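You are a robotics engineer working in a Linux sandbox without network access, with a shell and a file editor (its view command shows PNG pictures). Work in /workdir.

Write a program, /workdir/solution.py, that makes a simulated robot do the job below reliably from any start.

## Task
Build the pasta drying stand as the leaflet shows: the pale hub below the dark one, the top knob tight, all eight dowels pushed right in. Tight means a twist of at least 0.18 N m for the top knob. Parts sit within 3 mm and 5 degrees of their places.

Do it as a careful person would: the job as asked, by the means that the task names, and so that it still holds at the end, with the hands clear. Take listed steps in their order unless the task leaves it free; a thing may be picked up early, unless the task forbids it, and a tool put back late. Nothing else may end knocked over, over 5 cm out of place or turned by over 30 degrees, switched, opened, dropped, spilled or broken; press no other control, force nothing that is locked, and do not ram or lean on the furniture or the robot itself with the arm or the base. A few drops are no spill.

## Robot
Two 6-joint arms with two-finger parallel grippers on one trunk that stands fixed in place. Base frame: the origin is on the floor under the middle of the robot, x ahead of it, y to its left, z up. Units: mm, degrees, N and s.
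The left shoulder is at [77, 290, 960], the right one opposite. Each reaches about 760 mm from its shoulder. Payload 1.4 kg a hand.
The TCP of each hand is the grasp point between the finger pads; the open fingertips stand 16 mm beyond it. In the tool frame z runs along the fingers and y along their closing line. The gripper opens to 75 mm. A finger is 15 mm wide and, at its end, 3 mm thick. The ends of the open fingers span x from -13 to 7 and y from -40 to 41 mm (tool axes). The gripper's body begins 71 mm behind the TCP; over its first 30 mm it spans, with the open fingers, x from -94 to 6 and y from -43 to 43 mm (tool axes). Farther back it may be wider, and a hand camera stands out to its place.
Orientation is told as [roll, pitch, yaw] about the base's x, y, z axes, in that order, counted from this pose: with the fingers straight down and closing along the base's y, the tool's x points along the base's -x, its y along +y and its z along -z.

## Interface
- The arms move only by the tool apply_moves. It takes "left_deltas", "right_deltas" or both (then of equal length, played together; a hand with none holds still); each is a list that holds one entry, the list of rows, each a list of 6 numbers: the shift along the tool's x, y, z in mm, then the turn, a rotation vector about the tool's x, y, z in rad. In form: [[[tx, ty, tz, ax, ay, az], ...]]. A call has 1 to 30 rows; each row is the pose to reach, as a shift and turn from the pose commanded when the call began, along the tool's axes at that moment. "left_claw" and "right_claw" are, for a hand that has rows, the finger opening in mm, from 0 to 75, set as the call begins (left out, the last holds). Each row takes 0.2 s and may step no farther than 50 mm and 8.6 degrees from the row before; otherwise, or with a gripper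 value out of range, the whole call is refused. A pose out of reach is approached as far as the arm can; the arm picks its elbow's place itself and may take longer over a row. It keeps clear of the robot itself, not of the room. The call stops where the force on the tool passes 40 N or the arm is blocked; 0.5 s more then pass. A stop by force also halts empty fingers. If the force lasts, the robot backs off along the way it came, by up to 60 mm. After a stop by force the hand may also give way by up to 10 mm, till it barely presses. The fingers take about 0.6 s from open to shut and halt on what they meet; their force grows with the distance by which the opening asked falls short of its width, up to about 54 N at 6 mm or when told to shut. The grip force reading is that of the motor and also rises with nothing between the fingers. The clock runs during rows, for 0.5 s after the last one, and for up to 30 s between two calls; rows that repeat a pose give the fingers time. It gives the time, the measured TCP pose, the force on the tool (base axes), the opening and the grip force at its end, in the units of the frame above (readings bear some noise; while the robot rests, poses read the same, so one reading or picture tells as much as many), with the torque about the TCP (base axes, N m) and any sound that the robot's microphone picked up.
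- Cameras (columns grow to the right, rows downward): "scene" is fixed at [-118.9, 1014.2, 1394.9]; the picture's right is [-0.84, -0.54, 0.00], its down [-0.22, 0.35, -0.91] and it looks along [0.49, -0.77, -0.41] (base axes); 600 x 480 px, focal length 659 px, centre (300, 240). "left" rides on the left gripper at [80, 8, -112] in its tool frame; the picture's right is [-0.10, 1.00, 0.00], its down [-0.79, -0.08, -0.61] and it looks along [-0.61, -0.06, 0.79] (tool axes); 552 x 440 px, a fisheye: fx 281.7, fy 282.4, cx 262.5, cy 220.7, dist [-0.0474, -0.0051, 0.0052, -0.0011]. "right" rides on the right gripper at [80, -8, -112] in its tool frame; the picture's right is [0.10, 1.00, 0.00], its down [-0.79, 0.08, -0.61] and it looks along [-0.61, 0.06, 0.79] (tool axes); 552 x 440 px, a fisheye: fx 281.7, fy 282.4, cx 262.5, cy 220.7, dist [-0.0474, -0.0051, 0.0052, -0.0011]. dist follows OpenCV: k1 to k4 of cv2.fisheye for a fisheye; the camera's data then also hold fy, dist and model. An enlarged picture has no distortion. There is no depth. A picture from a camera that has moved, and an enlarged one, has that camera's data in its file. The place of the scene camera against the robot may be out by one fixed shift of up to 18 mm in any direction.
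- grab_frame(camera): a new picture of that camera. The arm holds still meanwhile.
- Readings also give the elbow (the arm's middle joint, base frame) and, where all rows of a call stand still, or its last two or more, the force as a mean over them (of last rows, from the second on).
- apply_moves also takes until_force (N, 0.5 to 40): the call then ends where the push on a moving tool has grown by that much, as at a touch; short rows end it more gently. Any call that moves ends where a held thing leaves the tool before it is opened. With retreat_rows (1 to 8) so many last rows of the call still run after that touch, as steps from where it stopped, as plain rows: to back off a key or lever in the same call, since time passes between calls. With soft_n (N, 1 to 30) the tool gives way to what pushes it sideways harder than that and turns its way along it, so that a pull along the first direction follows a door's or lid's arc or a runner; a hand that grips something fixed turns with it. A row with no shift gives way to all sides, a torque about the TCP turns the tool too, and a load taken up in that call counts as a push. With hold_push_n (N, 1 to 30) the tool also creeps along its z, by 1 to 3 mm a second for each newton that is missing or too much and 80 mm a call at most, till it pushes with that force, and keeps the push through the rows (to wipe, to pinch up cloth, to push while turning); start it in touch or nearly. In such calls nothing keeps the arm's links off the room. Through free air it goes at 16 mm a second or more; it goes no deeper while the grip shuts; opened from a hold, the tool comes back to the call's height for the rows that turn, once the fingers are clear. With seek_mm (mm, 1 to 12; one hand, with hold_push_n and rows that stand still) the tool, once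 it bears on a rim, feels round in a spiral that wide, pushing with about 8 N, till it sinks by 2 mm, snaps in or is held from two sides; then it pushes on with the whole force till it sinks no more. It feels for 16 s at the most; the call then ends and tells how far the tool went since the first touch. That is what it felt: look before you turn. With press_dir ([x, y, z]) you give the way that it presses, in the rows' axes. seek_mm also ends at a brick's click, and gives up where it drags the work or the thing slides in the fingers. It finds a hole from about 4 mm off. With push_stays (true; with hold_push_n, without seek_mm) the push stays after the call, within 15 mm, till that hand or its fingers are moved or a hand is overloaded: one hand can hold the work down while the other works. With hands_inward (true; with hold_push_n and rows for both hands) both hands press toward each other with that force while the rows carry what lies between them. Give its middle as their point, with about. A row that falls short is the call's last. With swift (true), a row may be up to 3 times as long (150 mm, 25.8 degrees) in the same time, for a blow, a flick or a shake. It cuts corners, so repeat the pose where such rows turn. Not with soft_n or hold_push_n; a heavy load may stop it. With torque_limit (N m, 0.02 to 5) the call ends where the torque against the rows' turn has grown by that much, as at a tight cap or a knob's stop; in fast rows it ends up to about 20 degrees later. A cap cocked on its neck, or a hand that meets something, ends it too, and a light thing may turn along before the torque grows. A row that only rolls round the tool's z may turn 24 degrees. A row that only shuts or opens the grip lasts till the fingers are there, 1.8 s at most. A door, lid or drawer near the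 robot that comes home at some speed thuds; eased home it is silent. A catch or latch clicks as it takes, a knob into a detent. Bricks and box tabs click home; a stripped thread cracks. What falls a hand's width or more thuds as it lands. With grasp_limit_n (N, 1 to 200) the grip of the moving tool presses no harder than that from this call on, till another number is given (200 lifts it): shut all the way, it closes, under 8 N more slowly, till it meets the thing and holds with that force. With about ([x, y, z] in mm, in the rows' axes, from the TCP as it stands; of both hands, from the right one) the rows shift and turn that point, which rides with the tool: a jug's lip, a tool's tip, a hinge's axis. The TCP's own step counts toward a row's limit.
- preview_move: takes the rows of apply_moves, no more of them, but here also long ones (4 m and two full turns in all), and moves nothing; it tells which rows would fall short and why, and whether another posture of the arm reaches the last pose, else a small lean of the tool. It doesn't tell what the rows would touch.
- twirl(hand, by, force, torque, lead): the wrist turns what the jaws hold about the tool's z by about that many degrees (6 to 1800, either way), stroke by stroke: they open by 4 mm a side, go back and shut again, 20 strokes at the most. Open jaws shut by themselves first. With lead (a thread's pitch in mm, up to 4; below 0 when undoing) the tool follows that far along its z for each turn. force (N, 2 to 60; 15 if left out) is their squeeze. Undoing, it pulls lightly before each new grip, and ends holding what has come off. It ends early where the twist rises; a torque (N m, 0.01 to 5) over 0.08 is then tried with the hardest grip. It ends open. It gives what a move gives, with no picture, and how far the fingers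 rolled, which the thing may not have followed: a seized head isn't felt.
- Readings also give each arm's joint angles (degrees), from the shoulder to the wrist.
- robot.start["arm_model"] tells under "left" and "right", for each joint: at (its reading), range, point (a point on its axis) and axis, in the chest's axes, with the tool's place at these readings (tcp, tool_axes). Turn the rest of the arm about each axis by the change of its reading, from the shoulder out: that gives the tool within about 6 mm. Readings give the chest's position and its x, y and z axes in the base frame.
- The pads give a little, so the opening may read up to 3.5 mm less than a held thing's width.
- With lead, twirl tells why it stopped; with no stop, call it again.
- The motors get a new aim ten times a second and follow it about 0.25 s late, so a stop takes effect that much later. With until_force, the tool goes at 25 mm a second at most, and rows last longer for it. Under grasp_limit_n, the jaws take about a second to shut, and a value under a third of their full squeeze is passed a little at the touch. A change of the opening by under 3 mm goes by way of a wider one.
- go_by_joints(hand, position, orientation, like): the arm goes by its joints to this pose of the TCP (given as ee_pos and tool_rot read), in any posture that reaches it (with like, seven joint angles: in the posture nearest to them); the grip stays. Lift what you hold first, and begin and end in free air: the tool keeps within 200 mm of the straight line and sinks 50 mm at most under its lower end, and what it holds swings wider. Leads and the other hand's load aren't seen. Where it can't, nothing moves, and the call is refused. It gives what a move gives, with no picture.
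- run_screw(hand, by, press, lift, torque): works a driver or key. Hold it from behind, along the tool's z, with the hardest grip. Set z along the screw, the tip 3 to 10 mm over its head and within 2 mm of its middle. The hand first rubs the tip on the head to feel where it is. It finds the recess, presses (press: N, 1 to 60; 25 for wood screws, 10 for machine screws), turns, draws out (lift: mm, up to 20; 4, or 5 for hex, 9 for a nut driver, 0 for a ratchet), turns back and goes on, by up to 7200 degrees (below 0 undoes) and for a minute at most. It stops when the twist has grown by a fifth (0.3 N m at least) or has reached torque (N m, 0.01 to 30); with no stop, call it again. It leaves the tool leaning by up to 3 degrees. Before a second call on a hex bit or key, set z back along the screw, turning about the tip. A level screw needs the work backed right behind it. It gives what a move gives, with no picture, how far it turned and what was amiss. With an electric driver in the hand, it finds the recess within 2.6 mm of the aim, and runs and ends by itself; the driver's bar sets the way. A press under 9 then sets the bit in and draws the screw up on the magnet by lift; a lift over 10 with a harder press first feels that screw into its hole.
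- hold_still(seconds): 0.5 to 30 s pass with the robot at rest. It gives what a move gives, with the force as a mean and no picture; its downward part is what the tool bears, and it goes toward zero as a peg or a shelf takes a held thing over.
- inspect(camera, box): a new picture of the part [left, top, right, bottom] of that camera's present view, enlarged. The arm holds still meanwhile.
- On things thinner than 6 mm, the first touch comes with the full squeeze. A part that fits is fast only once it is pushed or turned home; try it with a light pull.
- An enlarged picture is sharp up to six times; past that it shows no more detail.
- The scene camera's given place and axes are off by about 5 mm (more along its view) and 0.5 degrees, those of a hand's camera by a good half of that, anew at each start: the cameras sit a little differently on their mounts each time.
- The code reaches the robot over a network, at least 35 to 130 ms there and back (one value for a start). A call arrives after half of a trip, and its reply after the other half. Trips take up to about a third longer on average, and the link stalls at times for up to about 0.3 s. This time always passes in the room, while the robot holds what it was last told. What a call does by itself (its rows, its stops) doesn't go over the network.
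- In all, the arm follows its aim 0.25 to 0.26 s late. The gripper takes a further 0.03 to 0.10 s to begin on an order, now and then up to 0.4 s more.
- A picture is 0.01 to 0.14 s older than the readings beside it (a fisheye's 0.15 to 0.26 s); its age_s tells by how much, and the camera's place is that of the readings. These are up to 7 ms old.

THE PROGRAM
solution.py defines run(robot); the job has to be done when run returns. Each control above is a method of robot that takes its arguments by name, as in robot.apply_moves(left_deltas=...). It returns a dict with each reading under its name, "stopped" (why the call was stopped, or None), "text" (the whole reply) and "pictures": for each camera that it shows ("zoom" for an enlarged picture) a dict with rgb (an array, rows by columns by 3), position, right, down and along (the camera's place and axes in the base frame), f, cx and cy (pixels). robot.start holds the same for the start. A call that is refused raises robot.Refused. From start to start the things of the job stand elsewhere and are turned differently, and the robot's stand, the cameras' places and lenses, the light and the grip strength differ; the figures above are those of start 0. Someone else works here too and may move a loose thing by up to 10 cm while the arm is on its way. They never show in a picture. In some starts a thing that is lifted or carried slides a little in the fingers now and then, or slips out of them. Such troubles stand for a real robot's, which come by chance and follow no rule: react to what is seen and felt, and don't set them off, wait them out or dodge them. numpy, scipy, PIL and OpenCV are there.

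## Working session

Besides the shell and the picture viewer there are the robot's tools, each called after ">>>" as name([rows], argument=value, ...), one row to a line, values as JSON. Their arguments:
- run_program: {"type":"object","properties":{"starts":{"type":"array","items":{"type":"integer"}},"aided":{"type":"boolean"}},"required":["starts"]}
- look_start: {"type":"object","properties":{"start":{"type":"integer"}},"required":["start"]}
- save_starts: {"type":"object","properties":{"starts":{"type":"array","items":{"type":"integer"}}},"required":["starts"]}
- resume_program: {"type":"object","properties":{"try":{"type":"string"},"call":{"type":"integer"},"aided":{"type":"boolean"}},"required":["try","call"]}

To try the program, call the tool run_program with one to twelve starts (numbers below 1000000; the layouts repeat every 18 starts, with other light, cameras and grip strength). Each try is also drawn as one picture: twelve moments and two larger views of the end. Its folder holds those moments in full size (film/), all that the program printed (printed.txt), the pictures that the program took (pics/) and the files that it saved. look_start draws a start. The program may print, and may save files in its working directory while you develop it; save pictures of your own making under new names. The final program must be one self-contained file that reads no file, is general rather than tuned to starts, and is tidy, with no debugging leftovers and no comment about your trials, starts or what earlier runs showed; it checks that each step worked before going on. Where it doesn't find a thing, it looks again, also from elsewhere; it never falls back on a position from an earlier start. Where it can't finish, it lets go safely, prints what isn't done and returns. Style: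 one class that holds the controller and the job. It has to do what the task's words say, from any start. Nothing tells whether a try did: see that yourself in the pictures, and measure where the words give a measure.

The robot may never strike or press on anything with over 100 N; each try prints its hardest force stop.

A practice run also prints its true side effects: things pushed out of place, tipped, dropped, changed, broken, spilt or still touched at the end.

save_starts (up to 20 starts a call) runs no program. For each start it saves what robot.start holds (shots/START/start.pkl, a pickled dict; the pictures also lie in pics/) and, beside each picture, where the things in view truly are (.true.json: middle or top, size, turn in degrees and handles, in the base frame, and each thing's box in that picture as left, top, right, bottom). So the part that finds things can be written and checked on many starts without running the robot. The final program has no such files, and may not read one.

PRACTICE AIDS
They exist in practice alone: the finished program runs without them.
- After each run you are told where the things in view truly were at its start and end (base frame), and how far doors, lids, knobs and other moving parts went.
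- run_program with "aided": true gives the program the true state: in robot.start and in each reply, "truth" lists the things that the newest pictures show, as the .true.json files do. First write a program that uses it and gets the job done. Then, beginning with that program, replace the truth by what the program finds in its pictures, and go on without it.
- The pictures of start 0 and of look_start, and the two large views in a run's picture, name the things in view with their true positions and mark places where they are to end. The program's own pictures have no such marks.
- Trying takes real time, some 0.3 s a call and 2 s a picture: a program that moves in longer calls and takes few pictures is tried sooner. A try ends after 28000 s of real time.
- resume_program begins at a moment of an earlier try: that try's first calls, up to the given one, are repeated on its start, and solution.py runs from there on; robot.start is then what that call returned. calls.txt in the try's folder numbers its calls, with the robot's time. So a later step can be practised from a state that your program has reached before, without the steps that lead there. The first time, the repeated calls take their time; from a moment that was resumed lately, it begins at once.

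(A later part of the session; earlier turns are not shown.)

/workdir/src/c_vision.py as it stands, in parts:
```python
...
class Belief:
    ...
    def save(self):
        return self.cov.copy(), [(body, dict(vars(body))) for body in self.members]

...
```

```bash
cd /workdir && sed -n 856,978p solution.py && sed -n 1333,1368p solution.py && sed -n 1498,1720p solution.py
```

```text
Rest = namedtuple("Rest", "colours pose heights symmetry variants", defaults=[EYE[None]])
ON_SIDE, EITHER_END, BORE_TURNS = rot("y", 90), rot("x", [0, 180]), turns(15, 90)
LYING = {
    "knob": Rest(["red"], EYE, (18, 28), 1),
    "spacer": Rest(["green"], shift(z=20), (2, 38), 1, BORE_TURNS),
    "disc": Rest(["white"], shift(z=5), (2, 8), 1, BORE_TURNS),
    "dark": Rest(["dark"], shift(z=14), (2, 26), 1, BORE_TURNS),
    "block": Rest(["wood"], shift(z=15), (2, 28), 90),
    "post": Rest(["wood"], shift(-125, 0, 13) @ ON_SIDE, (8, 19), 360),
    "foot": Rest(["wood"], shift(z=15), (2, 14), 180, turns(180)),
    "cross": Rest(["wood"], shift(z=15), (16, 28), 180),
    "pale": Rest(["wood"], shift(z=14), (2, 26), 1, BORE_TURNS),
    "dowel": Rest(["wood"], shift(z=17) @ ON_SIDE, (17,), 180),
}
FALLEN = {
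    "knob": [Rest(["red"], shift(-15.5, 0, 16.9) @ ON_SIDE, (12, 22), 1,
                  shift(z=15.5) @ rot("x", range(0, 360, 30)) @ shift(z=-15.5)),
             Rest(["red"], shift(z=31) @ rot("x", 180), (3, 13), 1)],
    "spacer": [Rest(["green"], shift(z=15.8) @ ON_SIDE, (12, 20), 180, BORE_TURNS)],
    "dark": [Rest(["dark"], shift(z=28) @ ON_SIDE, (18, 38), 180, turns(45, 90))],
    "rod": [Rest(["wood", "blue"], shift(z=7) @ ON_SIDE, (6,), 360, EITHER_END)],
    "cross": [Rest(["wood"], shift(z=37), (38, 50), 180)],
    "pale": [Rest(["wood"], shift(z=28) @ ON_SIDE, (18, 38), 180, turns(45, 90))],
    "dowel": [Rest(["wood"], shift(z=height) @ ON_SIDE, (height,), 180) for height in (5, 35)],
}
NAMES = [*LYING, "rod"]
ROD_IN_BLOCK = shift(z=63)
# Where a hand stands to look over the table: x, y and z, its heading and its tilt.
OUTLOOKS = [(290, 380, 1000, 8, 5), (300, 150, 1000, -15, 5), (420, 150, 1050, -10, 22), (420, 380, 1050, 5, 22),
            (400, 30, 1030, -35, 22), (500, 260, 1000, 0, 30), (330, 500, 1000, 30, 8), (230, 260, 1000, -10, 0),
            (480, 470, 980, 25, 30), (500, 80, 1000, -25, 35), (330, -10, 1000, -45, 10), (380, 280, 1020, 0, 12)]


class GiveUp(Exception):
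    """The job cannot go on."""


class Blocked(Exception):
    """A step has met trouble, and may be tried again."""


FRICTION = np.array([0.27, 1.05, 0.35, 0.4, 0.5, 0.38])
SCATTER = np.array([0.1, 0.22, 0.22, 0.12, 0.12, 0.1])
SAG = np.array([0, 0.15, 0.1, 0, 0, 0])
STIFFNESS = np.array([80.0, 80.0, 80.0, 10.0, 10.0, 10.0])
WEIGHTS = {"foot": 2.0, "cross": 2.0, "post": 0.9, "pale": 0.4, "dark": 0.4}
LEVERS = np.array([8.0, 8.0, 7.0, 4.5, 3.5, 2.0])
LINK_BALLS = {1: [[0, 0, z, 50] for z in (200, 264)],
              2: [[x, 0, 60, 46] for x in (50, 115, 180, 245)],
              3: [[40, 0, 30, 46], [74, 0, 45, 42]]}
UP = np.array([0.0, 0.0, 1.0])


def grips(middle, tilts, best_tilt, depths=(6,), headings=range(0, 360, 15), places=(0,), best_place=0,
          rolls=(0,), rise=0):
    """Tool poses in a part's axes round the middle of the pinch, and how little each is liked."""
    tilt, depth, heading, place, roll = grid(tilts, depths, headings, places, rolls)
    pinches = middle @ shift(z=rise * np.abs(roll)) @ rot("x", roll) @ rot("z", heading) @ shift(place)
    cost = np.abs(np.abs(place) - best_place) / 30 + np.abs(tilt - best_tilt) / 20 + (depth - depths[0]) / 5
    return pinches @ pointing(0, tilt) @ shift(z=-depth), cost + np.abs(roll) * (0.02 + rise / 3)


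def squared(name, local):
    """Where a thing sits in the hand once it is lifted: the pads turn one with flat sides square to themselves."""
    if name not in (*BARS, "post"):
        return local
    turn = np.cross(local[..., :3, 1] * np.sign(local[..., 1, 1:2]), [0, 1, 0])
    local = untwist(np.concatenate([0 * turn, turn], -1)) @ local
    local[..., 1, 3] = 0.0
    return local


LENGTHWISE = (0, 180)
TILTS = (*range(15, 46, 5), *range(60, 136, 15), 0, *range(-135, -44, 15))
BAR_GRIPS = grips(shift(z=1), (-15, 0, 15, 30, 40, 50), 0, (5,), LENGTHWISE,
                  [side * place for side in (1, -1) for place in (36, 48, 62, 80, 100, 118)], 36,
                  (-30, -25, *range(-20, 21, 10), 25, 30), 0.41)
FOOT_HOLDS = grips(shift(z=1), range(-10, 51, 10), 0, (5,), LENGTHWISE,
                   [*range(40, 125, 12), *range(-40, -125, -12)])[0]
GRIPS = {
    "foot": BAR_GRIPS,
    "cross": BAR_GRIPS,
    "post": grips(shift(z=80) @ inv(ON_SIDE) @ shift(z=1), (*range(-30, 1, 5), 15, 30, 45), -15, (5,), LENGTHWISE,
                  range(-25, 66, 10), 15, range(-20, 21, 10), 0.3),
    "rod": grips(shift(z=50), TILTS, 15, (4, 11)),
    "pale": grips(shift(z=1), TILTS, 35, headings=range(0, 360, 45)),
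    "dark": grips(shift(z=1), TILTS, 30, headings=range(0, 360, 45)),
    "spacer": grips(EYE, TILTS, 30, (4,)),
    "disc": grips(shift(z=2.5), TILTS, 30, (13,)),
    "knob": grips(shift(z=23), TILTS, 40, (6, 11)),
    "dowel": grips(inv(ON_SIDE), (0, 16, 24, 32, 40), 32, (7, 10, 14), LENGTHWISE, (-24, -12, 0, -36, 30), 22,
                   range(-40, 41, 5)),
}
USUAL_DOWEL_GRIP = GRIPS["dowel"][0][GRIPS["dowel"][1].argmin()]
# A shut hand with the flank of one finger against a dowel's end.
PRESSING = {hand: shift(z=80) @ rot("y", 100) @ rot("z", -90 * side) @ shift(4, -6.8 * side, -2)
            for hand, side in SIDE.items()}
WIDTHS = {"foot": 44, "cross": 44, "post": 26, "rod": 16, "pale": 56, "dark": 56, "spacer": 31.5, "disc": 47,
          "knob": 34, "dowel": 10}
FINGERTIPS = np.transpose(grid((-3, 6.4), (-1, 1), 16))
HOVER = 45.0
Choice = namedtuple("Choice", "cost arm grip index", defaults=[np.inf, None, None, None])

# Where each part goes: the part that takes it, its possible poses there, where it enters and how far it slides in.
SEATS = {
    "cross": ("foot", rot("z", 90) @ turns(180), shift(z=15), 30.0),
    "post": ("foot", shift(z=15) @ turns(90), shift(z=15), 28.5),
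    "rod": ("foot", shift(105, 0, 60.3) @ turns(15), shift(105, 0, 15), 24.7),
    "pale": ("post", shift(z=174) @ turns(90), shift(z=265), 105.0),
    "spacer": ("post", shift(z=208) @ turns(90), shift(z=265), 77.0),
    "dark": ("post", shift(z=242) @ turns(90), shift(z=265), 37.0),
    "disc": ("post", shift(z=261) @ turns(90), shift(z=265), 9.0),
    "knob": ("post", shift(z=266) @ turns(15), shift(z=279.5), 13.5),
}
# The hand's body meets the post's top before the pale hub is down, so the hub slides the rest by itself.
LET_GO_HEIGHT = {"pale": 35.0}
HOLES = {hub: rot("z", phase) @ turns(90) @ shift(28) @ rot("y", 90) for hub, phase in (("pale", 45), ("dark", 0))}
HOLE_DEPTH = 17.0
DROOP = shift(z=-5) @ rot("y", 3.7) @ shift(z=5.6)  # of a dowel that is let go, in the frame of its hole's mouth
HOLD_HEADING = 8.0
KNOB_TURNS = (24.0, -21.0)  # back until the knob drops onto its stud, then on until the thread takes


    def load(self, arm):
        """Balls, in the tool's axes, that fill what rides in a hand."""
        return [np.c_[carry(inv(arm.world) @ thing.world, thing.shape.balls[:, :3]), thing.shape.balls[:, 3]]
                for thing in self.riders(arm)]

    def balls(self, arm, q, width, load=()):
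        """Centres and radii of balls that fill an arm at each of the joint angles q."""
        opened = np.array([0, width / 2, 0, 0])
        hand = np.vstack([SHAPES["finger+"].balls + opened, SHAPES["finger-"].balls - opened,
                          SHAPES["palm"].balls + [0, 0, 0, 3], *load])
        frames = links(arm.name, q)
        groups = [(arm.true_pose(q), hand)] + [(frames[i], np.array(balls)) for i, balls in LINK_BALLS.items()]
        return (np.concatenate([carry(frame, balls[:, :3]) for frame, balls in groups], -2),
                np.concatenate([balls[:, 3] for _, balls in groups]))

    def clearance(self, arm, q, width, load=(), ignore=(), floor=TABLE, other_at=None):
        """How far (up to 40 mm) an arm keeps from the table, the things and the other arm at each of q."""
        centres, radii = self.balls(arm, q, width, load)
        gaps = np.minimum(centres[..., 2] - np.where(radii < 8, floor, TABLE) - radii, 40.0)
        radii = np.broadcast_to(radii, gaps.shape)
        low, high = centres - radii[..., None] - 40, centres + radii[..., None] + 40
        for thing in self.things + self.fixtures:
            if thing not in ignore and arm not in thing.chain():
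                corners = self.extent(thing)
                near = ((high > corners.min(0)) & (low < corners.max(0))).all(-1)
                if near.any():
                    distance = thing.shape.distance(carry(inv(thing.world), centres[near]))
                    gaps[near] = np.minimum(gaps[near], distance - radii[near])
        other = self.other(arm)
        if other not in ignore:
            points, sizes = self.balls(other, other.joints if other_at is None else other_at, other.width)
            points, sizes = points.reshape(-1, 3), np.resize(sizes, points.size // 3)
            near = ((high > points.min(0) - 65) & (low < points.max(0) + 65)).all(-1)
            distance = (cdist(centres[near], points) - sizes).min(-1, initial=99.0)
            gaps[near] = np.minimum(gaps[near], distance - radii[near] - 14)
        return gaps.min(-1)
    def park(self, arm):
        """Takes an empty arm out of the way."""
        places = np.array([arm.outlook(270, y, 990, 0, 10) for y in (380, 450, 520)])
        goal = places[self.clearance(arm, places, arm.width).round().argmax()]
        if np.abs(goal - arm.joints).max() > 3:
            self.travel(arm, goal)

    def follow(self, arm, tools, pace=20, force=np.zeros(3), **options):
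        """Takes the tool along a fine path, the motors leading by what friction takes; the fingers go first."""
        q = self.paced(arm, self.reach(arm, tools), pace)
        lead = np.clip(np.diff(np.vstack([arm.joints, q]), axis=0) / 0.15, -1, 1) * FRICTION * 0.9
        aims = self.aims(arm, q, force)
        wait = [arm.command] * (2 if "claw" in options else 0)
        self.play(arm, np.vstack([*wait, aims + lead, aims[-1] + lead[-1] / 2]), **options)

    def slide(self, arm, tool, pace=20, **options):
        self.follow(arm, between(arm.world, tool, np.linspace(0, 1, 21)), pace, **options)

    def withdraw(self, arm, distance=40.0):
        """Takes an open hand off what it held, by the way that leaves it most room."""
        up, tilt, back = grid((0, 0.5, 1), (0, -10, 10), (1, 0.6, 0.25, 0))
        goals = shift(z=up * distance) @ arm.world @ rot("y", tilt) @ shift(z=-back * distance)
        q = arm.joints_for(between(arm.world, goals[:, None], np.linspace(0.2, 1, 5)))
        reached = np.flatnonzero((leeway(q) > 0.5).all(1))
        if len(reached):
            gaps = np.minimum(self.clearance(arm, q[reached], arm.width), [4, 6, 8, 12, 16])
            merit = gaps.sum(1) + 3 * gaps.min(1) - (up + np.abs(tilt) / 10 - back)[reached]
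            self.slide(arm, goals[reached[merit.argmax()]], 25)

    def settle(self, arm, tool, at=EYE, within=1.0, rounds=3):
        """Brings a frame on the tool to where it is at a pose close by, with the joints that are worth moving.

        Gives the distance that is left."""
        for _ in range(rounds):
            off = twist(inv(arm.world @ at) @ tool @ at) / spread(1, 0.6)
            if np.linalg.norm(off) < within:
                break
            slopes = adjoint(inv(at)) @ joint_slopes(arm.name, arm.joints) / spread(1, 0.6)[:, None]
            chosen = np.transpose(grid(*[(0, 1)] * 6))[:, None] * slopes
            steps = np.linalg.pinv(chosen) @ off
            step = steps[(np.square(steps @ slopes.T - off).sum(1) + np.square(chosen * SCATTER).sum((1, 2))).argmin()]
            way, goal = np.sign(step.round(3)), arm.joints + step
            if not way.any():
                break
            lead = (way > 0).astype(int), np.arange(6)
            self.play(arm, self.aims(arm, goal) + way * FRICTION * arm.drag[lead] * np.array([[1], [1], [0]]))
            arm.drag[lead] = np.clip(arm.drag[lead] + 0.6 * way * (goal - arm.joints) / FRICTION, 0.2, 1.8)
        return apart(arm.world @ at, tool @ at)[0]

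    def press(self, arm, tools, forces, at, shake=1.4, partner=None):
        """Leads the tool through poses while it pushes with forces at a tool point, shaking its joints free."""
        aims = self.aims(arm, self.reach(arm, tools), forces, at)
        beat = np.r_[0.6, (-1.0) ** np.arange(1, len(aims) - 1), 0][:, None]
        self.play(arm, aims + shake * beat * FRICTION * [1, 1, -1, -1, 1, 1], partner=partner)

    def relax(self, arm):
        """Takes all push off an arm where it stands."""
        self.play(arm, np.linspace(arm.command, self.aims(arm, arm.joints), 3)[1:])

    def grip(self, arm, width, force=200):
        self.play(arm, [arm.command], width, grasp_limit_n=force)

    # ------------------------------------------------------------ choosing grips and poses

    def opening(self, thing):
        """How wide the fingers stand to take a thing; narrower after trouble, for the sake of tight places."""
        return min(WIDTHS[thing.name] + 22 - 4 * np.clip(self.tries - 1, 0, 3), 75)

    def rate(self, arm, tools, width, ignore, least=1.0, sway=0.0):
        """A cost for each row of tool poses; infinite if one of them is out of reach or touches something.

        `sway` is how far the hand may stray toward the robot."""
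        q = arm.joints_for(tools)
        room, cost = leeway(q).min(-1), np.full(tools.shape[:-3], np.inf)
        lowest = TABLE - 0.5 - (2 * self.tries if arm.held else 0)  # the fingertips may stand out below what has slid
        ok = (room > 1.2) & (carry(tools, FINGERTIPS * [1, width / 2 + 2, 1])[..., 2].min((-1, -2)) > lowest)
        if ok.any():
            gap = self.clearance(arm, q[ok], width, ignore=ignore, floor=TABLE - 8).min(-1)
            camera = SHAPES["trunk"].distance(carry(tools[ok], CAMERA_BALL[:3])).min(-1) - CAMERA_BALL[3]
            gap = np.minimum(gap, camera - sway)
            cost[ok] = np.where(gap > least, 6 / room[ok] + 4 / np.maximum(gap, 0.5), np.inf)
        return cost

    def picks(self, arm, thing):
        """The best grips by which an arm can lift a thing, with their costs."""
        if arm.held is thing:
            return inv(thing.local)[None], np.zeros(1)
        tools, cost = GRIPS[thing.name]
        lifted = shift(z=np.array([0, 20, HOVER])) @ (thing.world @ tools)[:, None]
        cost = cost + self.rate(arm, lifted, self.opening(thing), (thing, self.other(arm)))
        best = np.argsort(cost)[:min(np.isfinite(cost).sum(), 100)]
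        return tools[best], cost[best]

    def transfers(self, thing, ways, liking=0.0):
        """The choices, best first, for taking a thing through one of some rows of poses. The last stands for none."""
        choices = []
        for arm in [arm for arm in self.arms if arm.held is thing] or self.arms:
            tools, cost = self.picks(arm, thing)
            if len(tools) and len(ways):
                across, width = max(SIDE[arm.name] * thing.world[1, 3] - 100, 0), WIDTHS[thing.name] + 14
                cost = cost[:, None] + 3 * arm.dead_ends + across / 80 + liking
                held = tools if arm.held is thing else inv(squared(thing.name, inv(tools)))
                cost = cost + self.rate(arm, ways @ held[:, None, None], width, (thing, self.other(arm)), sway=12)
                choices += [Choice(cost[i, j], arm, tools[i], j)
                            for j, i in enumerate(cost.argmin(0)) if cost[i, j] < np.inf]
        return sorted(choices, key=lambda choice: choice.cost) + [Choice()]

    def fitting(self, thing):
        """The best choice for taking a part into its seat."""
        host, seats, _, depth = SEATS[thing.name]
        ways = shift(z=np.array([LET_GO_HEIGHT.get(thing.name, 0), depth, depth + 35]))
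        if thing.name == "knob":
            ways = np.vstack([shift(z=depth - 8) @ rot("z", KNOB_TURNS), ways[1:]])
        if thing.name == "post":  # the hand has to back off it
            ways = np.vstack([ways, [shift(-45, 0, 15)]])
        return self.transfers(thing, self.one(host).world @ seats[:, None] @ ways)[0]

    def settings_down(self, thing, places, liking=0.0):
        """The choices, best first, for taking a thing to one of some places on the table."""
        return self.transfers(thing, shift(z=np.array([0, HOVER])) @ places[:, None], liking)

    def room(self, shape, places, bodies):
        """How far a shape keeps from each of some bodies at each of some places."""
        centres, radii = carry(places, shape.balls[:, :3]), shape.balls[:, 3]
        return np.array([(body.shape.distance(carry(inv(body.world), centres)) - radii).min(-1) for body in bodies])

    def loose_things(self, *but):
        return [thing for thing in self.things if thing.parent is None and thing.name not in ("block", "dowel", *but)]

    def standing_things(self):
        """What must not be moved."""
        return self.fixtures + [thing for thing in self.things if thing.chain()[-1].name in ("block", "dowel")]

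    def choose_site(self):
        """A pose for the foot bar at which both arms can work on the stand and turn it round."""
        foot, loose = self.one("foot"), self.loose_things("foot")
        x, y, yaw = grid(np.arange(280, 521, 15), np.arange(-210, 211, 15), np.arange(0, 180, 15))
        sites = np.vstack([foot.world[None], shift(x, y, TABLE + 15) @ rot("z", yaw)])
        middle = sites[:, :3, 3]
        near, far = (np.linalg.norm((middle - arm.root[:3, 3])[:, :2], axis=1) for arm in (self.turner, self.feeder))
        free = np.min([body.shape.distance(carry(inv(body.world), middle)) for body in self.standing_things()], 0)
        inside = -self.table.distance(middle)
        ok = (near < 515) & (far < 580) & (free > 140) & (inside > 95)
        cost = (np.abs(near - 395) / 60) ** 2 + (np.abs(far - 450) / 90) ** 2 + np.maximum(175 - free, 0) / 15
        cost += np.maximum(135 - inside, 0) / 20 + 0.6 * (np.arange(len(sites)) > 0)
        sites, cost = sites[ok], cost[ok]
        across = self.room(SHAPES["cross"], sites @ rot("z", 90), loose)
        across[loose.index(self.one("cross"))] = 99
        gaps = np.minimum(self.room(SHAPES["foot"], sites, loose), across)
        cost += np.where(gaps < 16, 3.5, np.maximum(45 - gaps, 0) / 25).sum(0)
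        best = np.inf, None
        for i in np.argsort(cost)[:12]:
            in_way = [thing for thing, gap in zip(loose, gaps[:, i]) if gap < 16]
            for site in sites[i] @ turns(180):
                if cost[i] < best[0] - 0.5:
                    best = min(best, (cost[i] + self.rehearse(site, in_way), site), key=lambda choice: choice[0])
        if best[1] is None:
            raise GiveUp("there is no room for the stand")
        return best[1]

    def rehearse(self, site, gone):
        """How much more than usual the first steps would cost with the foot bar at a site and some things gone."""
        saved, things, foot = self.belief.save(), self.things, self.one("foot")
        self.things = [thing for thing in things if thing not in gone or thing.name in ("cross", "post")]
        costs = [0 if max(apart(foot.world, site)) < 1 else self.settings_down(foot, site[None])[0].cost]
        foot.local = site
        for name, (host, seats, _, _) in SEATS.items():
            thing = next(thing for thing in things if thing.name == name)
            if host == "foot":
                costs.append(0 if thing in gone else self.fitting(thing).cost)
            self.things = list({*self.things, thing})
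            thing.parent, thing.local = self.one(host), seats[0]
        if leeway(q := self.turner.joints_for(self.knob_hold(self.turner))) > 0:
            self.belief.follow(self.turner, forward(self.turner.name, q), q)
        for turn in (-8, 8):
            foot.local = site @ rot("z", turn)
            costs.append(self.foot_hold(self.feeder, 8)[0])
        self.belief.load(saved)
        self.things = things
        return np.clip(np.array(costs) - 2, 0, [4, 3, 4, 20, 5, 5]).sum()

    def spare_places(self, thing):
        """Free places on the table, off the stand's site and within easy reach, and how little each is liked."""
        others = [body for body in self.things + self.fixtures if body is not thing]
        others += [Body("foot", self.site), Body("cross", self.site @ rot("z", 90))]
        x, y = grid(np.arange(270, 561, 20), np.arange(-480, 481, 20))
        reach = np.min([np.hypot(x - arm.root[0, 3], y - arm.root[1, 3]) for arm in self.arms], 0)
        rests = [LYING[thing.name]] if thing.name in LYING else []
        if thing.name != "cross" and thing.name in FALLEN and (not rests or thing.world[2, 2] < 0.7):
            rests = rests + FALLEN[thing.name][:1]
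        found = []
        for rest, yaw in itertools.product(rests, turns(30)):
            places = shift(x, y, TABLE) @ yaw @ rest.pose
            if abs(rest.pose[2, 2]) < 0.5:  # on its side, it is to lie with the hand on top, or rolled as it does now
                up = -thing.local[2] if thing.parent in self.arms else thing.world[2]
                roll = np.degrees(np.arctan2(up[1], -up[0]))
                places = places @ rot("z", 90 * round(roll / 90) if thing.name in ("post", *HOLES) else roll)
            mm, degrees = apart(thing.world, places)
            gap = np.minimum(self.room(thing.shape, places, others).min(0),
                             10 - self.table.distance(carry(places, thing.shape.balls[:, :3])).max(-1))
            cost = np.abs(reach - 380) / 80 + mm / 250 + degrees / 200
            cost += np.where(gap > 12, np.maximum(75 - gap, 0) / 15 + 4 * (gap < 22), np.inf)
            if thing.parent in self.arms:
                cost[leeway(inverse(thing.parent.name, places @ inv(thing.local))) < 5] = np.inf
            for band in np.array_split(np.argsort(y, kind="stable"), 7):
                best = band[cost[band].argmin()]
                found += [(places[best], cost[best])] if cost[best] < np.inf else []
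        if not found:
            raise Blocked(f"there is no room for the {thing.name}")
        return map(np.array, zip(*found))

    def handy_places(self, thing, use):
        """Spare places for a thing, liked the better the less `use` says that it costs to take it on from there."""
        (places, liking), saved = self.spare_places(thing), self.belief.save()
        useful = np.full(len(places), np.inf)
        for choice in self.settings_down(thing, places, liking)[:-1][:24]:
            thing.parent, thing.local, self.left.held, self.right.held = None, places[choice.index], None, None
            useful[choice.index] = min(use(thing), 12)
            self.belief.load(saved)
        return places, liking + useful

    def lookouts(self, arm, points, shun, other_at):
        """Joint angles, best first, from which an arm sees points well, if possible not along the direction `shun`."""
```

```bash
cd /workdir && sed -n 1800,1928p solution.py && sed -n 2352,2513p solution.py && sed -n 334,405p solution.py
```

```text
    # ------------------------------------------------------------ taking and leaving things

    def survey(self, names, near=None, least=0):
        """Looks from one place after another until the named parts are known."""
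        places = [(arm, arm.outlook(*outlook)) for outlook in OUTLOOKS for arm in self.arms if not arm.gripping]
        if near is not None:
            places.sort(key=lambda place: np.hypot(*(forward(place[0].name, place[1])[:2, 3] + [40, 0] - near[:2])))
        for count, (arm, q) in enumerate(places):
            if count >= least and not any(map(self.lacking, names)):
                break
            if self.clearance(arm, q, 75, ignore=self.things) < 25 and not self.other(arm).gripping:
                self.park(self.other(arm))
            if self.clearance(arm, q, 75) > 20 and self.try_travel(arm, q, 75):
                view = self.look_around(arm, names)
                if count < least:
                    self.chart(view)

    def find(self, name):
        if self.lacking(name):
            self.survey([name, "block"] if name == "rod" else [name], self.last_seen.get(name))
        if not self.named(name):
            raise Blocked(f"the {name} is not to be found")
        return self.one(name)

    @staticmethod
    def fills(arm, thing):
        """Whether the fingers stand as they would with a thing between them."""
        return -4.5 < arm.width - WIDTHS[thing.name] < 10

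    def examine(self, arm, thing):
        """Looks closely at a thing that lies under a hand, and finds out anew how it is turned if its holes are off."""
        if thing not in self.observe([arm], self.extent(thing), [thing], arm.fingers):
            self.belief.loosen(thing, spread(2, 3))
            if thing not in self.observe([arm], self.extent(thing), [thing], arm.fingers):
                self.forget(thing.chain()[-1])
                raise Blocked(f"the {thing.name} is not where it was")
        sighting = next(s for s in self.sightings if s.body is thing)
        if (sighting.kind == 2).sum() > 12 and sighting.share(2) < 0.55 and thing.parent is None:
            saved, results = self.belief.save(), []
            for turn in LYING[thing.name].variants:
                self.belief.reset(thing, None, thing.local @ turn, spread(1, (0.5, 0.5, 8)))
                for seen in self.belief.fit([(sighting.view, thing)], self.blockers(), (3, 2, 1.3, 1)):
                    results.append((seen.share() + seen.share(2), self.belief.save()))
                self.belief.load(saved)
            self.belief.load(max(results, key=lambda result: result[0], default=(0, saved))[1])

    def pick(self, arm, thing, grip):
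        if not self.other(arm).gripping:
            self.park(self.other(arm))
        planned = thing.world
        self.go(arm, shift(z=HOVER) @ planned @ grip, self.opening(thing))
        self.loosen_on_table(thing.chain()[-1], 2, 2)
        self.look_around(arm)
        if thing in self.things:
            self.examine(arm, thing)
        if thing not in self.things or np.greater(apart(planned @ grip, thing.world @ grip), (20, 12)).any():
            raise Blocked(f"the {thing.name} lies otherwise than it did")
        self.slide(arm, shift(z=8) @ thing.world @ grip)
        self.settle(arm, shift(z=8) @ thing.world @ grip, within=2.5, rounds=1)
        self.examine(arm, thing)
        if self.settle(arm, thing.world @ grip, within=1.3) > 3 and self.settle(arm, thing.world @ grip, within=3) > 6:
            raise Blocked(f"the hand does not come to rest at the {thing.name}")
        self.grip(arm, 0)
        if not self.fills(arm, thing):
            self.loosen_on_table(thing.chain()[-1], 8, 8)
            raise Blocked(f"the {thing.name} is not between the fingers")
        for rails in [fixture for fixture in self.fixtures if fixture.parent is thing]:
            rails.local, rails.parent = rails.world, None
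        self.belief.hang(thing, arm)
        arm.held, thing.local = thing, squared(thing.name, thing.local)
        self.slide(arm, shift(z=HOVER) @ arm.world)
        self.check_hold(arm)

    def check_hold(self, arm):
        """Finds out how a thing sits in the hand."""
        thing = arm.held
        for doubt in (spread(1.5, 2), spread(5, 9)):
            if not self.fills(arm, thing):
                raise Blocked(f"the {thing.name} has slipped out")
            self.belief.loosen(thing, doubt, inv(thing.local))
            if thing in self.observe([arm], self.extent(thing), [thing], arm.fingers):
                return

    def let_go(self, arm, pushing=False):
        width = np.clip(arm.width + 18, 44, 75) if arm.gripping else None
        if not pushing:
            self.relax(arm)
        arm.held = None
        self.play(arm, [arm.command if pushing else self.aims(arm, arm.joints)] * 2, width)

    def move(self, thing, places, liking=0.0):
        """Carries a thing to the best of some places on the table."""
        _, arm, grip, index = self.settings_down(thing, places, liking)[0]
        if arm is None:
            raise Blocked(f"the {thing.name} cannot be moved")
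        if arm.held is not thing:
            self.pick(arm, thing, grip)
            better = self.settings_down(thing, places, liking)[0]
            index = better.index if better.arm else index
        place = places[index]
        self.go(arm, shift(z=HOVER) @ place @ inv(thing.local))
        self.check_hold(arm)
        self.look_around(arm)
        if self.room(thing.shape, place, [other for other in self.things if other is not thing]).min() < 4:
            raise Blocked(f"the place for the {thing.name} is taken")
        tools = shift(z=np.array([6, 3, 0, -2, -2, -2, -2])) @ place @ inv(thing.local)
        self.slide(arm, tools[0])
        self.settle(arm, tools[0], within=2.5, rounds=1)
        self.press(arm, tools, np.linspace(REST, PUSH, len(tools)), carry(thing.local, thing.shape.middle()), 0.9)
        self.let_go(arm)
        self.belief.reset(thing, None, place, np.zeros(6))
        self.loosen_on_table(thing, 4, 3, abs(place[2, 2]) < 0.5 and thing.name != "post")
        self.withdraw(arm)
        self.examine(arm, thing)

    def put_aside(self, thing, use=None):
        self.move(thing, *(self.handy_places(thing, use) if use else self.spare_places(thing)))

    def make_room(self, name, place, *but):
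        """Puts aside the loose parts that lie where a part is to go."""
        for _ in range(3):
            loose = self.loose_things("foot", *but)
            gaps = self.room(SHAPES[name], place, loose)
            if gaps.min() < 10:
                self.put_aside(loose[gaps.argmin()])

    # ------------------------------------------------------------ fitting one part into another

    def first_look(self):
        """Learns how the cameras sit on the hands, and where everything lies."""
        for arm in self.arms:
            self.travel(arm, arm.outlook(*OUTLOOKS[0]), 75)
            self.wide_view(arm)
            view = self.close_view(arm, self.extent(*arm.fingers)[:16])
            self.belief.fit([(view, finger) for finger in arm.fingers], arm.parts, (5, 4, 3, 2, 1.3, 1))
        self.survey(NAMES, least=8)
        self.finish_chart()

    def lay_foot(self):
        """Moves the drilled foot bar to where the stand is to be built."""
        for name in NAMES:
            self.find(name)
        self.feeder, self.turner = sorted(self.arms, key=lambda arm: apart(arm.root, self.one("dowel").world)[0])
        if self.site is None:
            self.site = self.choose_site()
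        if np.greater(apart(self.one("foot").world, self.site), (8, 6)).any():
            self.make_room("foot", self.site)
            if self.settings_down(self.one("foot"), self.site[None])[0].cost > (50 if self.holder_of("foot") else 5):
                self.put_aside(self.one("foot"), lambda foot: self.settings_down(foot, self.site[None])[0].cost)
            self.move(self.one("foot"), self.site[None])
        self.site = self.one("foot").world

    def holder_of(self, name):
        return next((arm for arm in self.arms if arm.held and arm.held.name == name), None)

    def fit(self, name):
        """Puts a part into its seat."""
        host, seats, mouth, depth = SEATS[name]
        if self.find(name).parent is self.find(host):
            return
        thing, self.site = self.one(name), self.one("foot").world
        if name == "cross" and not self.holder_of(name):
            self.make_room(name, self.site @ seats[0], name)
        for limit in (4.5 if thing.parent is None and name == "cross" else 8, 50, 50):
            if self.fitting(thing).cost < limit:
                break
            self.put_aside(thing, lambda thing: self.fitting(thing).cost)
        _, arm, grip, index = self.fitting(thing)
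        if arm and arm.held is not thing:
            self.pick(arm, thing, grip)
            _, arm, _, index = self.fitting(thing)
        if arm is None:
            raise Blocked(f"the {name} cannot be taken to its seat")
        m = self.mating = Mating(arm, thing, self.one(host), seats[index], mouth, depth)
        self.present(m)
        if name == "knob":
            return self.start_thread(m)
        for mirror in (list(self.drag_ways(m)) * 4)[self.tries % 2:][:3]:
            if self.enter(m, mirror) and self.push_home(m):
                return self.leave(m)
            self.back_out(m)
            self.see(m)
        raise Blocked(f"the {name} does not go in")

    def recover(self):
        """After trouble: frees what is still held from its seat, opens the other hands and takes them off the work."""
        m, self.mating, lost = self.mating, None, None
        at_seat = m and m.arm.held is m.thing and np.hypot(*m.state()[:2]) < 25 and m.state()[2] < 10
        for arm in sorted(self.arms, key=lambda arm: arm.held is None):
            thing = arm.held
            if thing and self.fills(arm, thing):
                if at_seat and not (thing.name == "knob" and self.leave_knob(m)):
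                    self.back_out(m)
                elif self.extent(thing)[:, 2].min() < TABLE + 30:
                    self.slide(arm, shift(z=HOVER) @ arm.world)
            elif thing:
                self.forget(lost := thing)
                self.let_go(arm)
                self.withdraw(arm)
                if at_seat:
                    self.look_for_fallen(m)
            elif arm.gripping or self.clearance(arm, arm.joints, arm.width) < 15:
                self.let_go(arm)
                self.withdraw(arm, 40 + 60 * min(arm.dead_ends, 3))
        if lost:
            self.survey([lost.name], self.last_seen[lost.name])

    def look_for_fallen(self, m):
        """A part that slipped out at its seat may have fallen into it."""
        usual, most = {"knob": (5.5, 9), "dowel": (0, 8)}.get(m.thing.name, (0, 2.6))  # by which it stands out
        self.things = self.things + [m.thing]
        self.belief.reset(m.thing, m.host, m.rest @ shift(z=usual), spread(1, 1))
        try:
            self.see(m)
            if np.hypot(*m.astray()[:2]) < 2.6 and m.astray()[2] < most:
                return
        except Blocked:
            pass
        self.forget(m.thing)

    def persist(self, step, *arguments):
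        """Does a step, and tries it again after trouble."""
        for self.tries in range(ATTEMPTS):
            try:
                if self.tries:
                    self.recover()
                for arm in self.arms:
                    if arm.held and self.tries in (3, 6, 9):  # a new grip may do better
                        self.put_aside(arm.held)
                step(*arguments)
                self.mating, self.left.dead_ends, self.right.dead_ends = None, 0, 0
                return
            except GiveUp:
                raise
            except Exception as trouble:
                self.setbacks += 1
                print(f"Trouble: {(reason := trouble)}")
        raise GiveUp(reason)

    def build(self):
        self.persist(self.first_look)
        self.persist(self.lay_foot)
        for name in SEATS:
            self.persist(self.fit, name)
        self.persist(self.tighten)
        self.add_dowels()

    def add_dowels(self):
        """Fills both hubs. The dowels work loose while the stand is handled, so each is pressed in again at the end."""
        for _ in range(3):
            for hub in map(self.one, HOLES):
                while self.empty_holes(hub):
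                    self.persist(self.add_dowel, hub)
            self.pressed = {}
            while self.unpressed():
                self.persist(self.press_dowel)
            if not self.lacking("dowel"):
                return

    def clear_hands(self):
        """Puts down what is still held, and takes both hands away from the work."""
        self.recover()
        for arm in self.arms:
            if arm.held:
                self.put_aside(arm.held)
        for arm in self.arms:
            self.park(arm)

    def undone(self):
        """What is left of the job."""
        left = [f"the {name} is not fitted" for name, (host, *_) in SEATS.items()
                if not any(thing.parent in self.named(host) for thing in self.named(name))]
        left += [] if self.tight else ["the knob is not tight"]
        for hub in HOLES:
            dowels = [dowel for dowel in self.named("dowel") if dowel.parent in self.named(hub)]
            count = sum(self.pressed.get(dowel, True) for dowel in dowels)
            left += [f"the {hub} hub has only {count} dowels right in"] if count < 4 else []
        return left

    def run(self):
        for task in (self.build, lambda: self.persist(self.clear_hands)):
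            try:
                task()
            except GiveUp as reason:
                print(f"Giving up: {reason}.")
        print("Not done: " + "; ".join(self.undone()) + "." if self.undone() else "The stand is built.")


def run(robot):
    Job(robot).run()
def bar(notch_up):
    at = rot("x", 90 if notch_up else -90)
    shape = Shape("wood").prism([[-130, -15], [130, -15], [130, 15], [22.35, 15], [22.35, 0], [-22.35, 0],
                                 [-22.35, 15], [-130, 15]], -22, 22, 0.5, at, convex=False)
    for x, y, width, height in ((0, -7.5, 260, 15), (76.2, 0, 107.6, 30), (-76.2, 0, 107.6, 30)):
        shape.solid(rectangle(width, height) + [x, y], -22, 22, at)
    return shape.square_hole(18.65, shift(z=0 if notch_up else 15)).fill(15, np.linspace(-118, 118, 13), (-10, 10))


def hub(colour, phase):
    shape = Shape(colour, 1.5).prism(polygon(28 / np.cos(np.pi / 8), 8, 22.5), -14, 14, 0.4).bore(14.5, 28)
    for k in range(4):
        shape.round_hole(5.32, rot("z", phase + 90 * k) @ shift(28) @ rot("y", 90))
    return shape.fill(14, (-12, 12), (-12, 12))


def finger(side):
    """Sections of a finger: place along the tool, back edge, inner and outer face."""
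    sections = ((16, -2.95, 0, 3.45), (-11.23, -29.2, 1.17, 8.16), (-40, -54, 3.05, 20.1), (-55, -94, 3, 25),
                (-66, -94, 3, 25))
    rings = [np.array([[6.4, inner, z], [6.4, outer, z], [back, outer, z], [back, inner, z]]) * [1, side, 1]
             for z, back, inner, outer in sections]
    shape = Shape("hand", 1.5)
    for k, (a, b) in enumerate(zip(rings, rings[1:])):
        shape.hull(np.vstack([a, b]))
        normals = [unit(np.cross(b[j] - a[j], a[(j + 1) % 4] - a[j])) * side for j in range(4)]
        for j in (0, 1, 3) if k < 2 else ():
            shape.line(EYE, a[j], b[j], normals[j], normals[j - 1], 0.3, Shape.CORNER)
        if k == 0:
            shape.line(EYE, a[0] - [0, side * 0.7, 0], a[1] + [0, side * 0.7, 0], normals[0], [0, 0, 1], 0.3,
                       Shape.CORNER)
    for radius, x, y, z in ((2, (-1, 4.5), 1.8, 14), (2.7, (-11, -4, 3.7), 3, 4), (3.6, (-25, -12, 3), 4.6, -11),
                            (6, (-35, -17, 0), 8, -25), (9, (-45, -24, -3), 11.5, -40),
                            (11, (-83, -57, -31, -5), 14, -59)):
        shape.fill(radius, x, side * y, z)
    return shape


CAMERA_BALL = np.array([83, 0, -120, 22])
BARS, HUBS = ("foot", "cross"), ("pale", "dark")
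SHAPES = {
    "foot": bar(True).round_hole(4.3, shift(105, 0, 15)),
    "cross": bar(False),
    "post": Shape("wood").prism(rectangle(18, 18), -28.5, 0, 0.8).prism(rectangle(26, 26), 0, 160, 1.7)
    .prism(rectangle(14, 14), 160, 265).paint("steel").cylinder(2.8, 265, 279.5)
    .fill(9, z=-19.5).fill(13, z=np.linspace(13, 147, 8)).fill(7, z=np.linspace(170, 272, 9)),
    "rod": Shape("wood").cylinder(4, -70, 30).paint("blue").cylinder(8, 30, 70, (1.5, 4))
    .fill(4, z=np.linspace(-66, 26, 9)).fill(8, z=(38, 50, 62)),
    "block": Shape("wood").prism(rectangle(50, 50), -15, 15).round_hole(4.75, shift(z=15)),
    "pale": hub("wood", 45),
    "dark": hub("dark", 0),
    "spacer": Shape("green", 1.5).cylinder(15.78, -20, 20).bore(14.5, 40).fill(15.8, z=(-4, 4)),
    "disc": Shape("white", 1.5).cylinder(23.9, -5, 5, (0.8, 0.8)).bore(14.9, 10).fill(5, (-14, 0, 14), (-14, 0, 14)),
    "knob": Shape("red", 1.5).cylinder(11.8, 0, 17, (0.5, 0.1)).cylinder(16.9, 17, 31, (0.3, 5)).fill(15.5, z=15.5),
    "dowel": Shape("wood").cylinder(5, -80, 80, (1.4, 1.4)).fill(5, z=np.linspace(-75, 75, 13)),
    "rails": Shape("dark").solid(rectangle(16, 44) + [9, 0], 42, 58).solid(rectangle(16, 44) + [9, 0], -58, -42),
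    "trunk": Shape("hand").solid(rectangle(410, 890), 0, 866, shift(-40))
    .solid(polygon(68, 10), 0, 1020, shift(60, 300)).solid(polygon(68, 10), 0, 1020, shift(60, -300)),
    "finger+": finger(1),
    "finger-": finger(-1),
    "palm": Shape("hand").solid(rectangle(95, 94), -85, -63, shift(-42)).solid(polygon(29, 10), -195, -80, shift(-44))
    .solid(rectangle(30, 30), -135, -108, shift(88))
    .fill(12, (-78, -44, -6), (-36, 0, 36), -76).fill(31, -44, 0, (-105, -140, -175))
    .fill(19, *CAMERA_BALL[:3]).fill(12, (0, 25, 50), 0, -130),
}


# ---------------------------------------------------------------- what is known of the scene

SEARCH_ORDER = ["knob", "spacer", "disc", "dark", "post", "foot", "cross", "pale", "block", "rod", "dowel", "finger+",
                "finger-"]
```

```bash
cd /workdir && ls runs/042_start54/pics/*.png | tail -30 | xargs -n1 basename | tr '\n' ' '; ls runs/042_start54/film; python3 - <<'E'
from PIL import Image, ImageDraw
import glob,os
fs=[f for f in sorted(glob.glob('runs/042_start54/pics/*.png')) if int(os.path.basename(f)[:3])>=114 and 'zoom' not in f]
W=Image.new('RGB',(552*3,440*((len(fs)+2)//3)))
for i,f in enumerate(fs):
    im=Image.open(f).convert('RGB'); ImageDraw.Draw(im).text((5,5),os.path.basename(f),fill=(255,255,0)); W.paste(im,(552*(i%3),440*(i//3)))
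W.save('dev/m54.png'); print(fs)
E
cat dev/stub.py; cat dev/stress.py
```

```text
086_zoom.png 093_left.png 094_zoom.png 098_left.png 099_zoom.png 100_left.png 101_zoom.png 109_left.png 110_zoom.png 114_left.png 115_zoom.png 119_zoom.png 120_left.png 121_zoom.png 135_left.png 138_right.png 139_zoom.png 140_zoom.png 145_left.png 146_zoom.png 147_zoom.png 148_zoom.png 149_zoom.png 150_zoom.png 155_right.png 156_zoom.png 157_zoom.png 162_zoom.png 163_right.png 164_zoom.png 00_0s.png
01_11s.png
02_28s.png
03_40s.png
04_54s.png
05_95s.png
06_107s.png
07_134s.png
08_150s.png
09_168s.png
10_201s.png
11_220s.png
['runs/042_start54/pics/114_left.png', 'runs/042_start54/pics/120_left.png', 'runs/042_start54/pics/135_left.png', 'runs/042_start54/pics/138_right.png', 'runs/042_start54/pics/145_left.png', 'runs/042_start54/pics/155_right.png', 'runs/042_start54/pics/163_right.png']
import sys; sys.path.insert(0,'/workdir/dev')
from lab import *
def run(robot):
    s=fresh(robot)
    try: s.run(); print('calls',s.robot.n)
    except Exception: s.checkpoint('crash'); print(traceback.format_exc()[-600:])
"""oracle flow with random perturbations. usage: stress.py SEED [last step count]; layout = SEED % 18"""
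from oracle import *
import exp6
RUNS={0:'039_start18',1:'039_start19',2:'038_start2',3:'037_start3',4:'039_start22',5:'038_start5',6:'038_start6',7:'033_start7',8:'034_start8',9:'039_start27',10:'035_start10',11:'035_start11',12:'035_start12',13:'037_start13',14:'038_start14',15:'035_start15',16:'037_start16',17:'037_start17'}
class Stress(Oracle):
    def note(s,kind,*w):
        Oracle.note(s,kind,*w)
        if kind=='play': s.j3=min(s.j3,(round(w[0].joints[2],1),s.robot.n))
    def check_hold(s,arm):
        t=arm.held; big=3 if s.rng.random()<.1 else 1
        t.local=untwist(s.rng.normal(0,1,6)*spread((1.2,0,1.2),(0.3,1.5,0.3))*big)@t.local
        Oracle.check_hold(s,arm)
    def present(s,m):
        Oracle.present(s,m)
        if m.thing.name!='dowel':
            f=s.one('foot'); f.local=f.local@untwist(s.rng.normal(0,1,6)*spread((2.5,2.5,0),(0,0,2)))
    def reach(s,arm,tools):
        q=Oracle.reach(s,arm,tools)
        if (leeway(arm.joints_for(tools))<1).any(): s.note('SOFT',arm.name,apart(arm.true_pose(q),tools)[0].max().round(1),apart(arm.true_pose(q),tools)[1].max().round(1),[f.name for f in traceback.extract_stack()[-6:-1]])
        return q
def make2(seed):
    k=seed%18; d=f'/tmp/stress/start{seed}'; os.makedirs(d,exist_ok=True); os.chdir(d); os.system('rm -f *')
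    R=Blind(k); s,_=resume(R,RUNS[k]+'/ck_01.pkl'); s.__class__=Stress; s.start_pic=R.start['pictures']['left']; s.j3=(999,0)
    s.rng=rng=np.random.default_rng(seed)
    for a in s.arms:
        R.T[a.name]=forward(a.name,a.command); R.r[a.name+'_gripper_width']=a.width
        a.errors=a.first_doubt()@rng.normal(0,.8,len(a.errors)); a.nudge(0)
    for t in s.loose_things(): t.local=shift(*rng.normal(0,2,2))@t.local
    moved=''
    if rng.random()<.5:
        t=s.loose_things()[rng.integers(len(s.loose_things()))]
        for _ in range(50):
            a=rng.uniform(0,6.3); p=shift(*(rng.uniform(40,100)*np.array([np.cos(a),np.sin(a)])))@t.local@(rot('z',rng.uniform(-20,20)) if t.name!='post' else EYE)
            if s.room(t.shape,p,[b for b in s.things+s.fixtures if b is not t]).min()>12 and s.table.distance(carry(p,t.shape.balls[:,:3])).max()<-15:
                t.local=p; moved=f'{t.name}->{p[:2,3].round()}'; break
    import stress
    def hook(R,o):
        if 'torque_limit' in o and not s.tight and (inv(s.one('disc').world)@s.one('knob').world)[2,3]<5.2: return 'torque'
    R.hook=hook
    return s,moved
if __name__=='__main__':
    say=print; sys.modules['h_job'].print=lambda *a:0
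    s,moved=make2(int(sys.argv[1])); t=time.process_time()
    try: s.build(); s.clear_hands(); res='ok'
    except GiveUp as e: res='GIVE UP %s'%e
    L=open('log.txt').read().split('\n'); tr=[re.sub(r'\s+',' ',l)[:170] for l in L if 'TROUBLE' in l or 'WHY' in l]; soft=[l for l in L if 'SOFT' in l]
    say('==',sys.argv[1],'L%d'%(int(sys.argv[1])%18),res,moved,'calls',s.robot.n,'cpu %.0f'%(time.process_time()-t),'j3',s.j3,'aside',[l.split()[-1] for l in L if 'put aside' in l and 'TROUBLE' not in l],'soft',len(soft),[l for l in L if ' site ' in l][:1] and re.sub(r'\s+',' ',[l for l in L if ' site ' in l][0].split('site')[1]),'\n   '.join(['']+tr[:5]+soft[:1]),flush=True)
```

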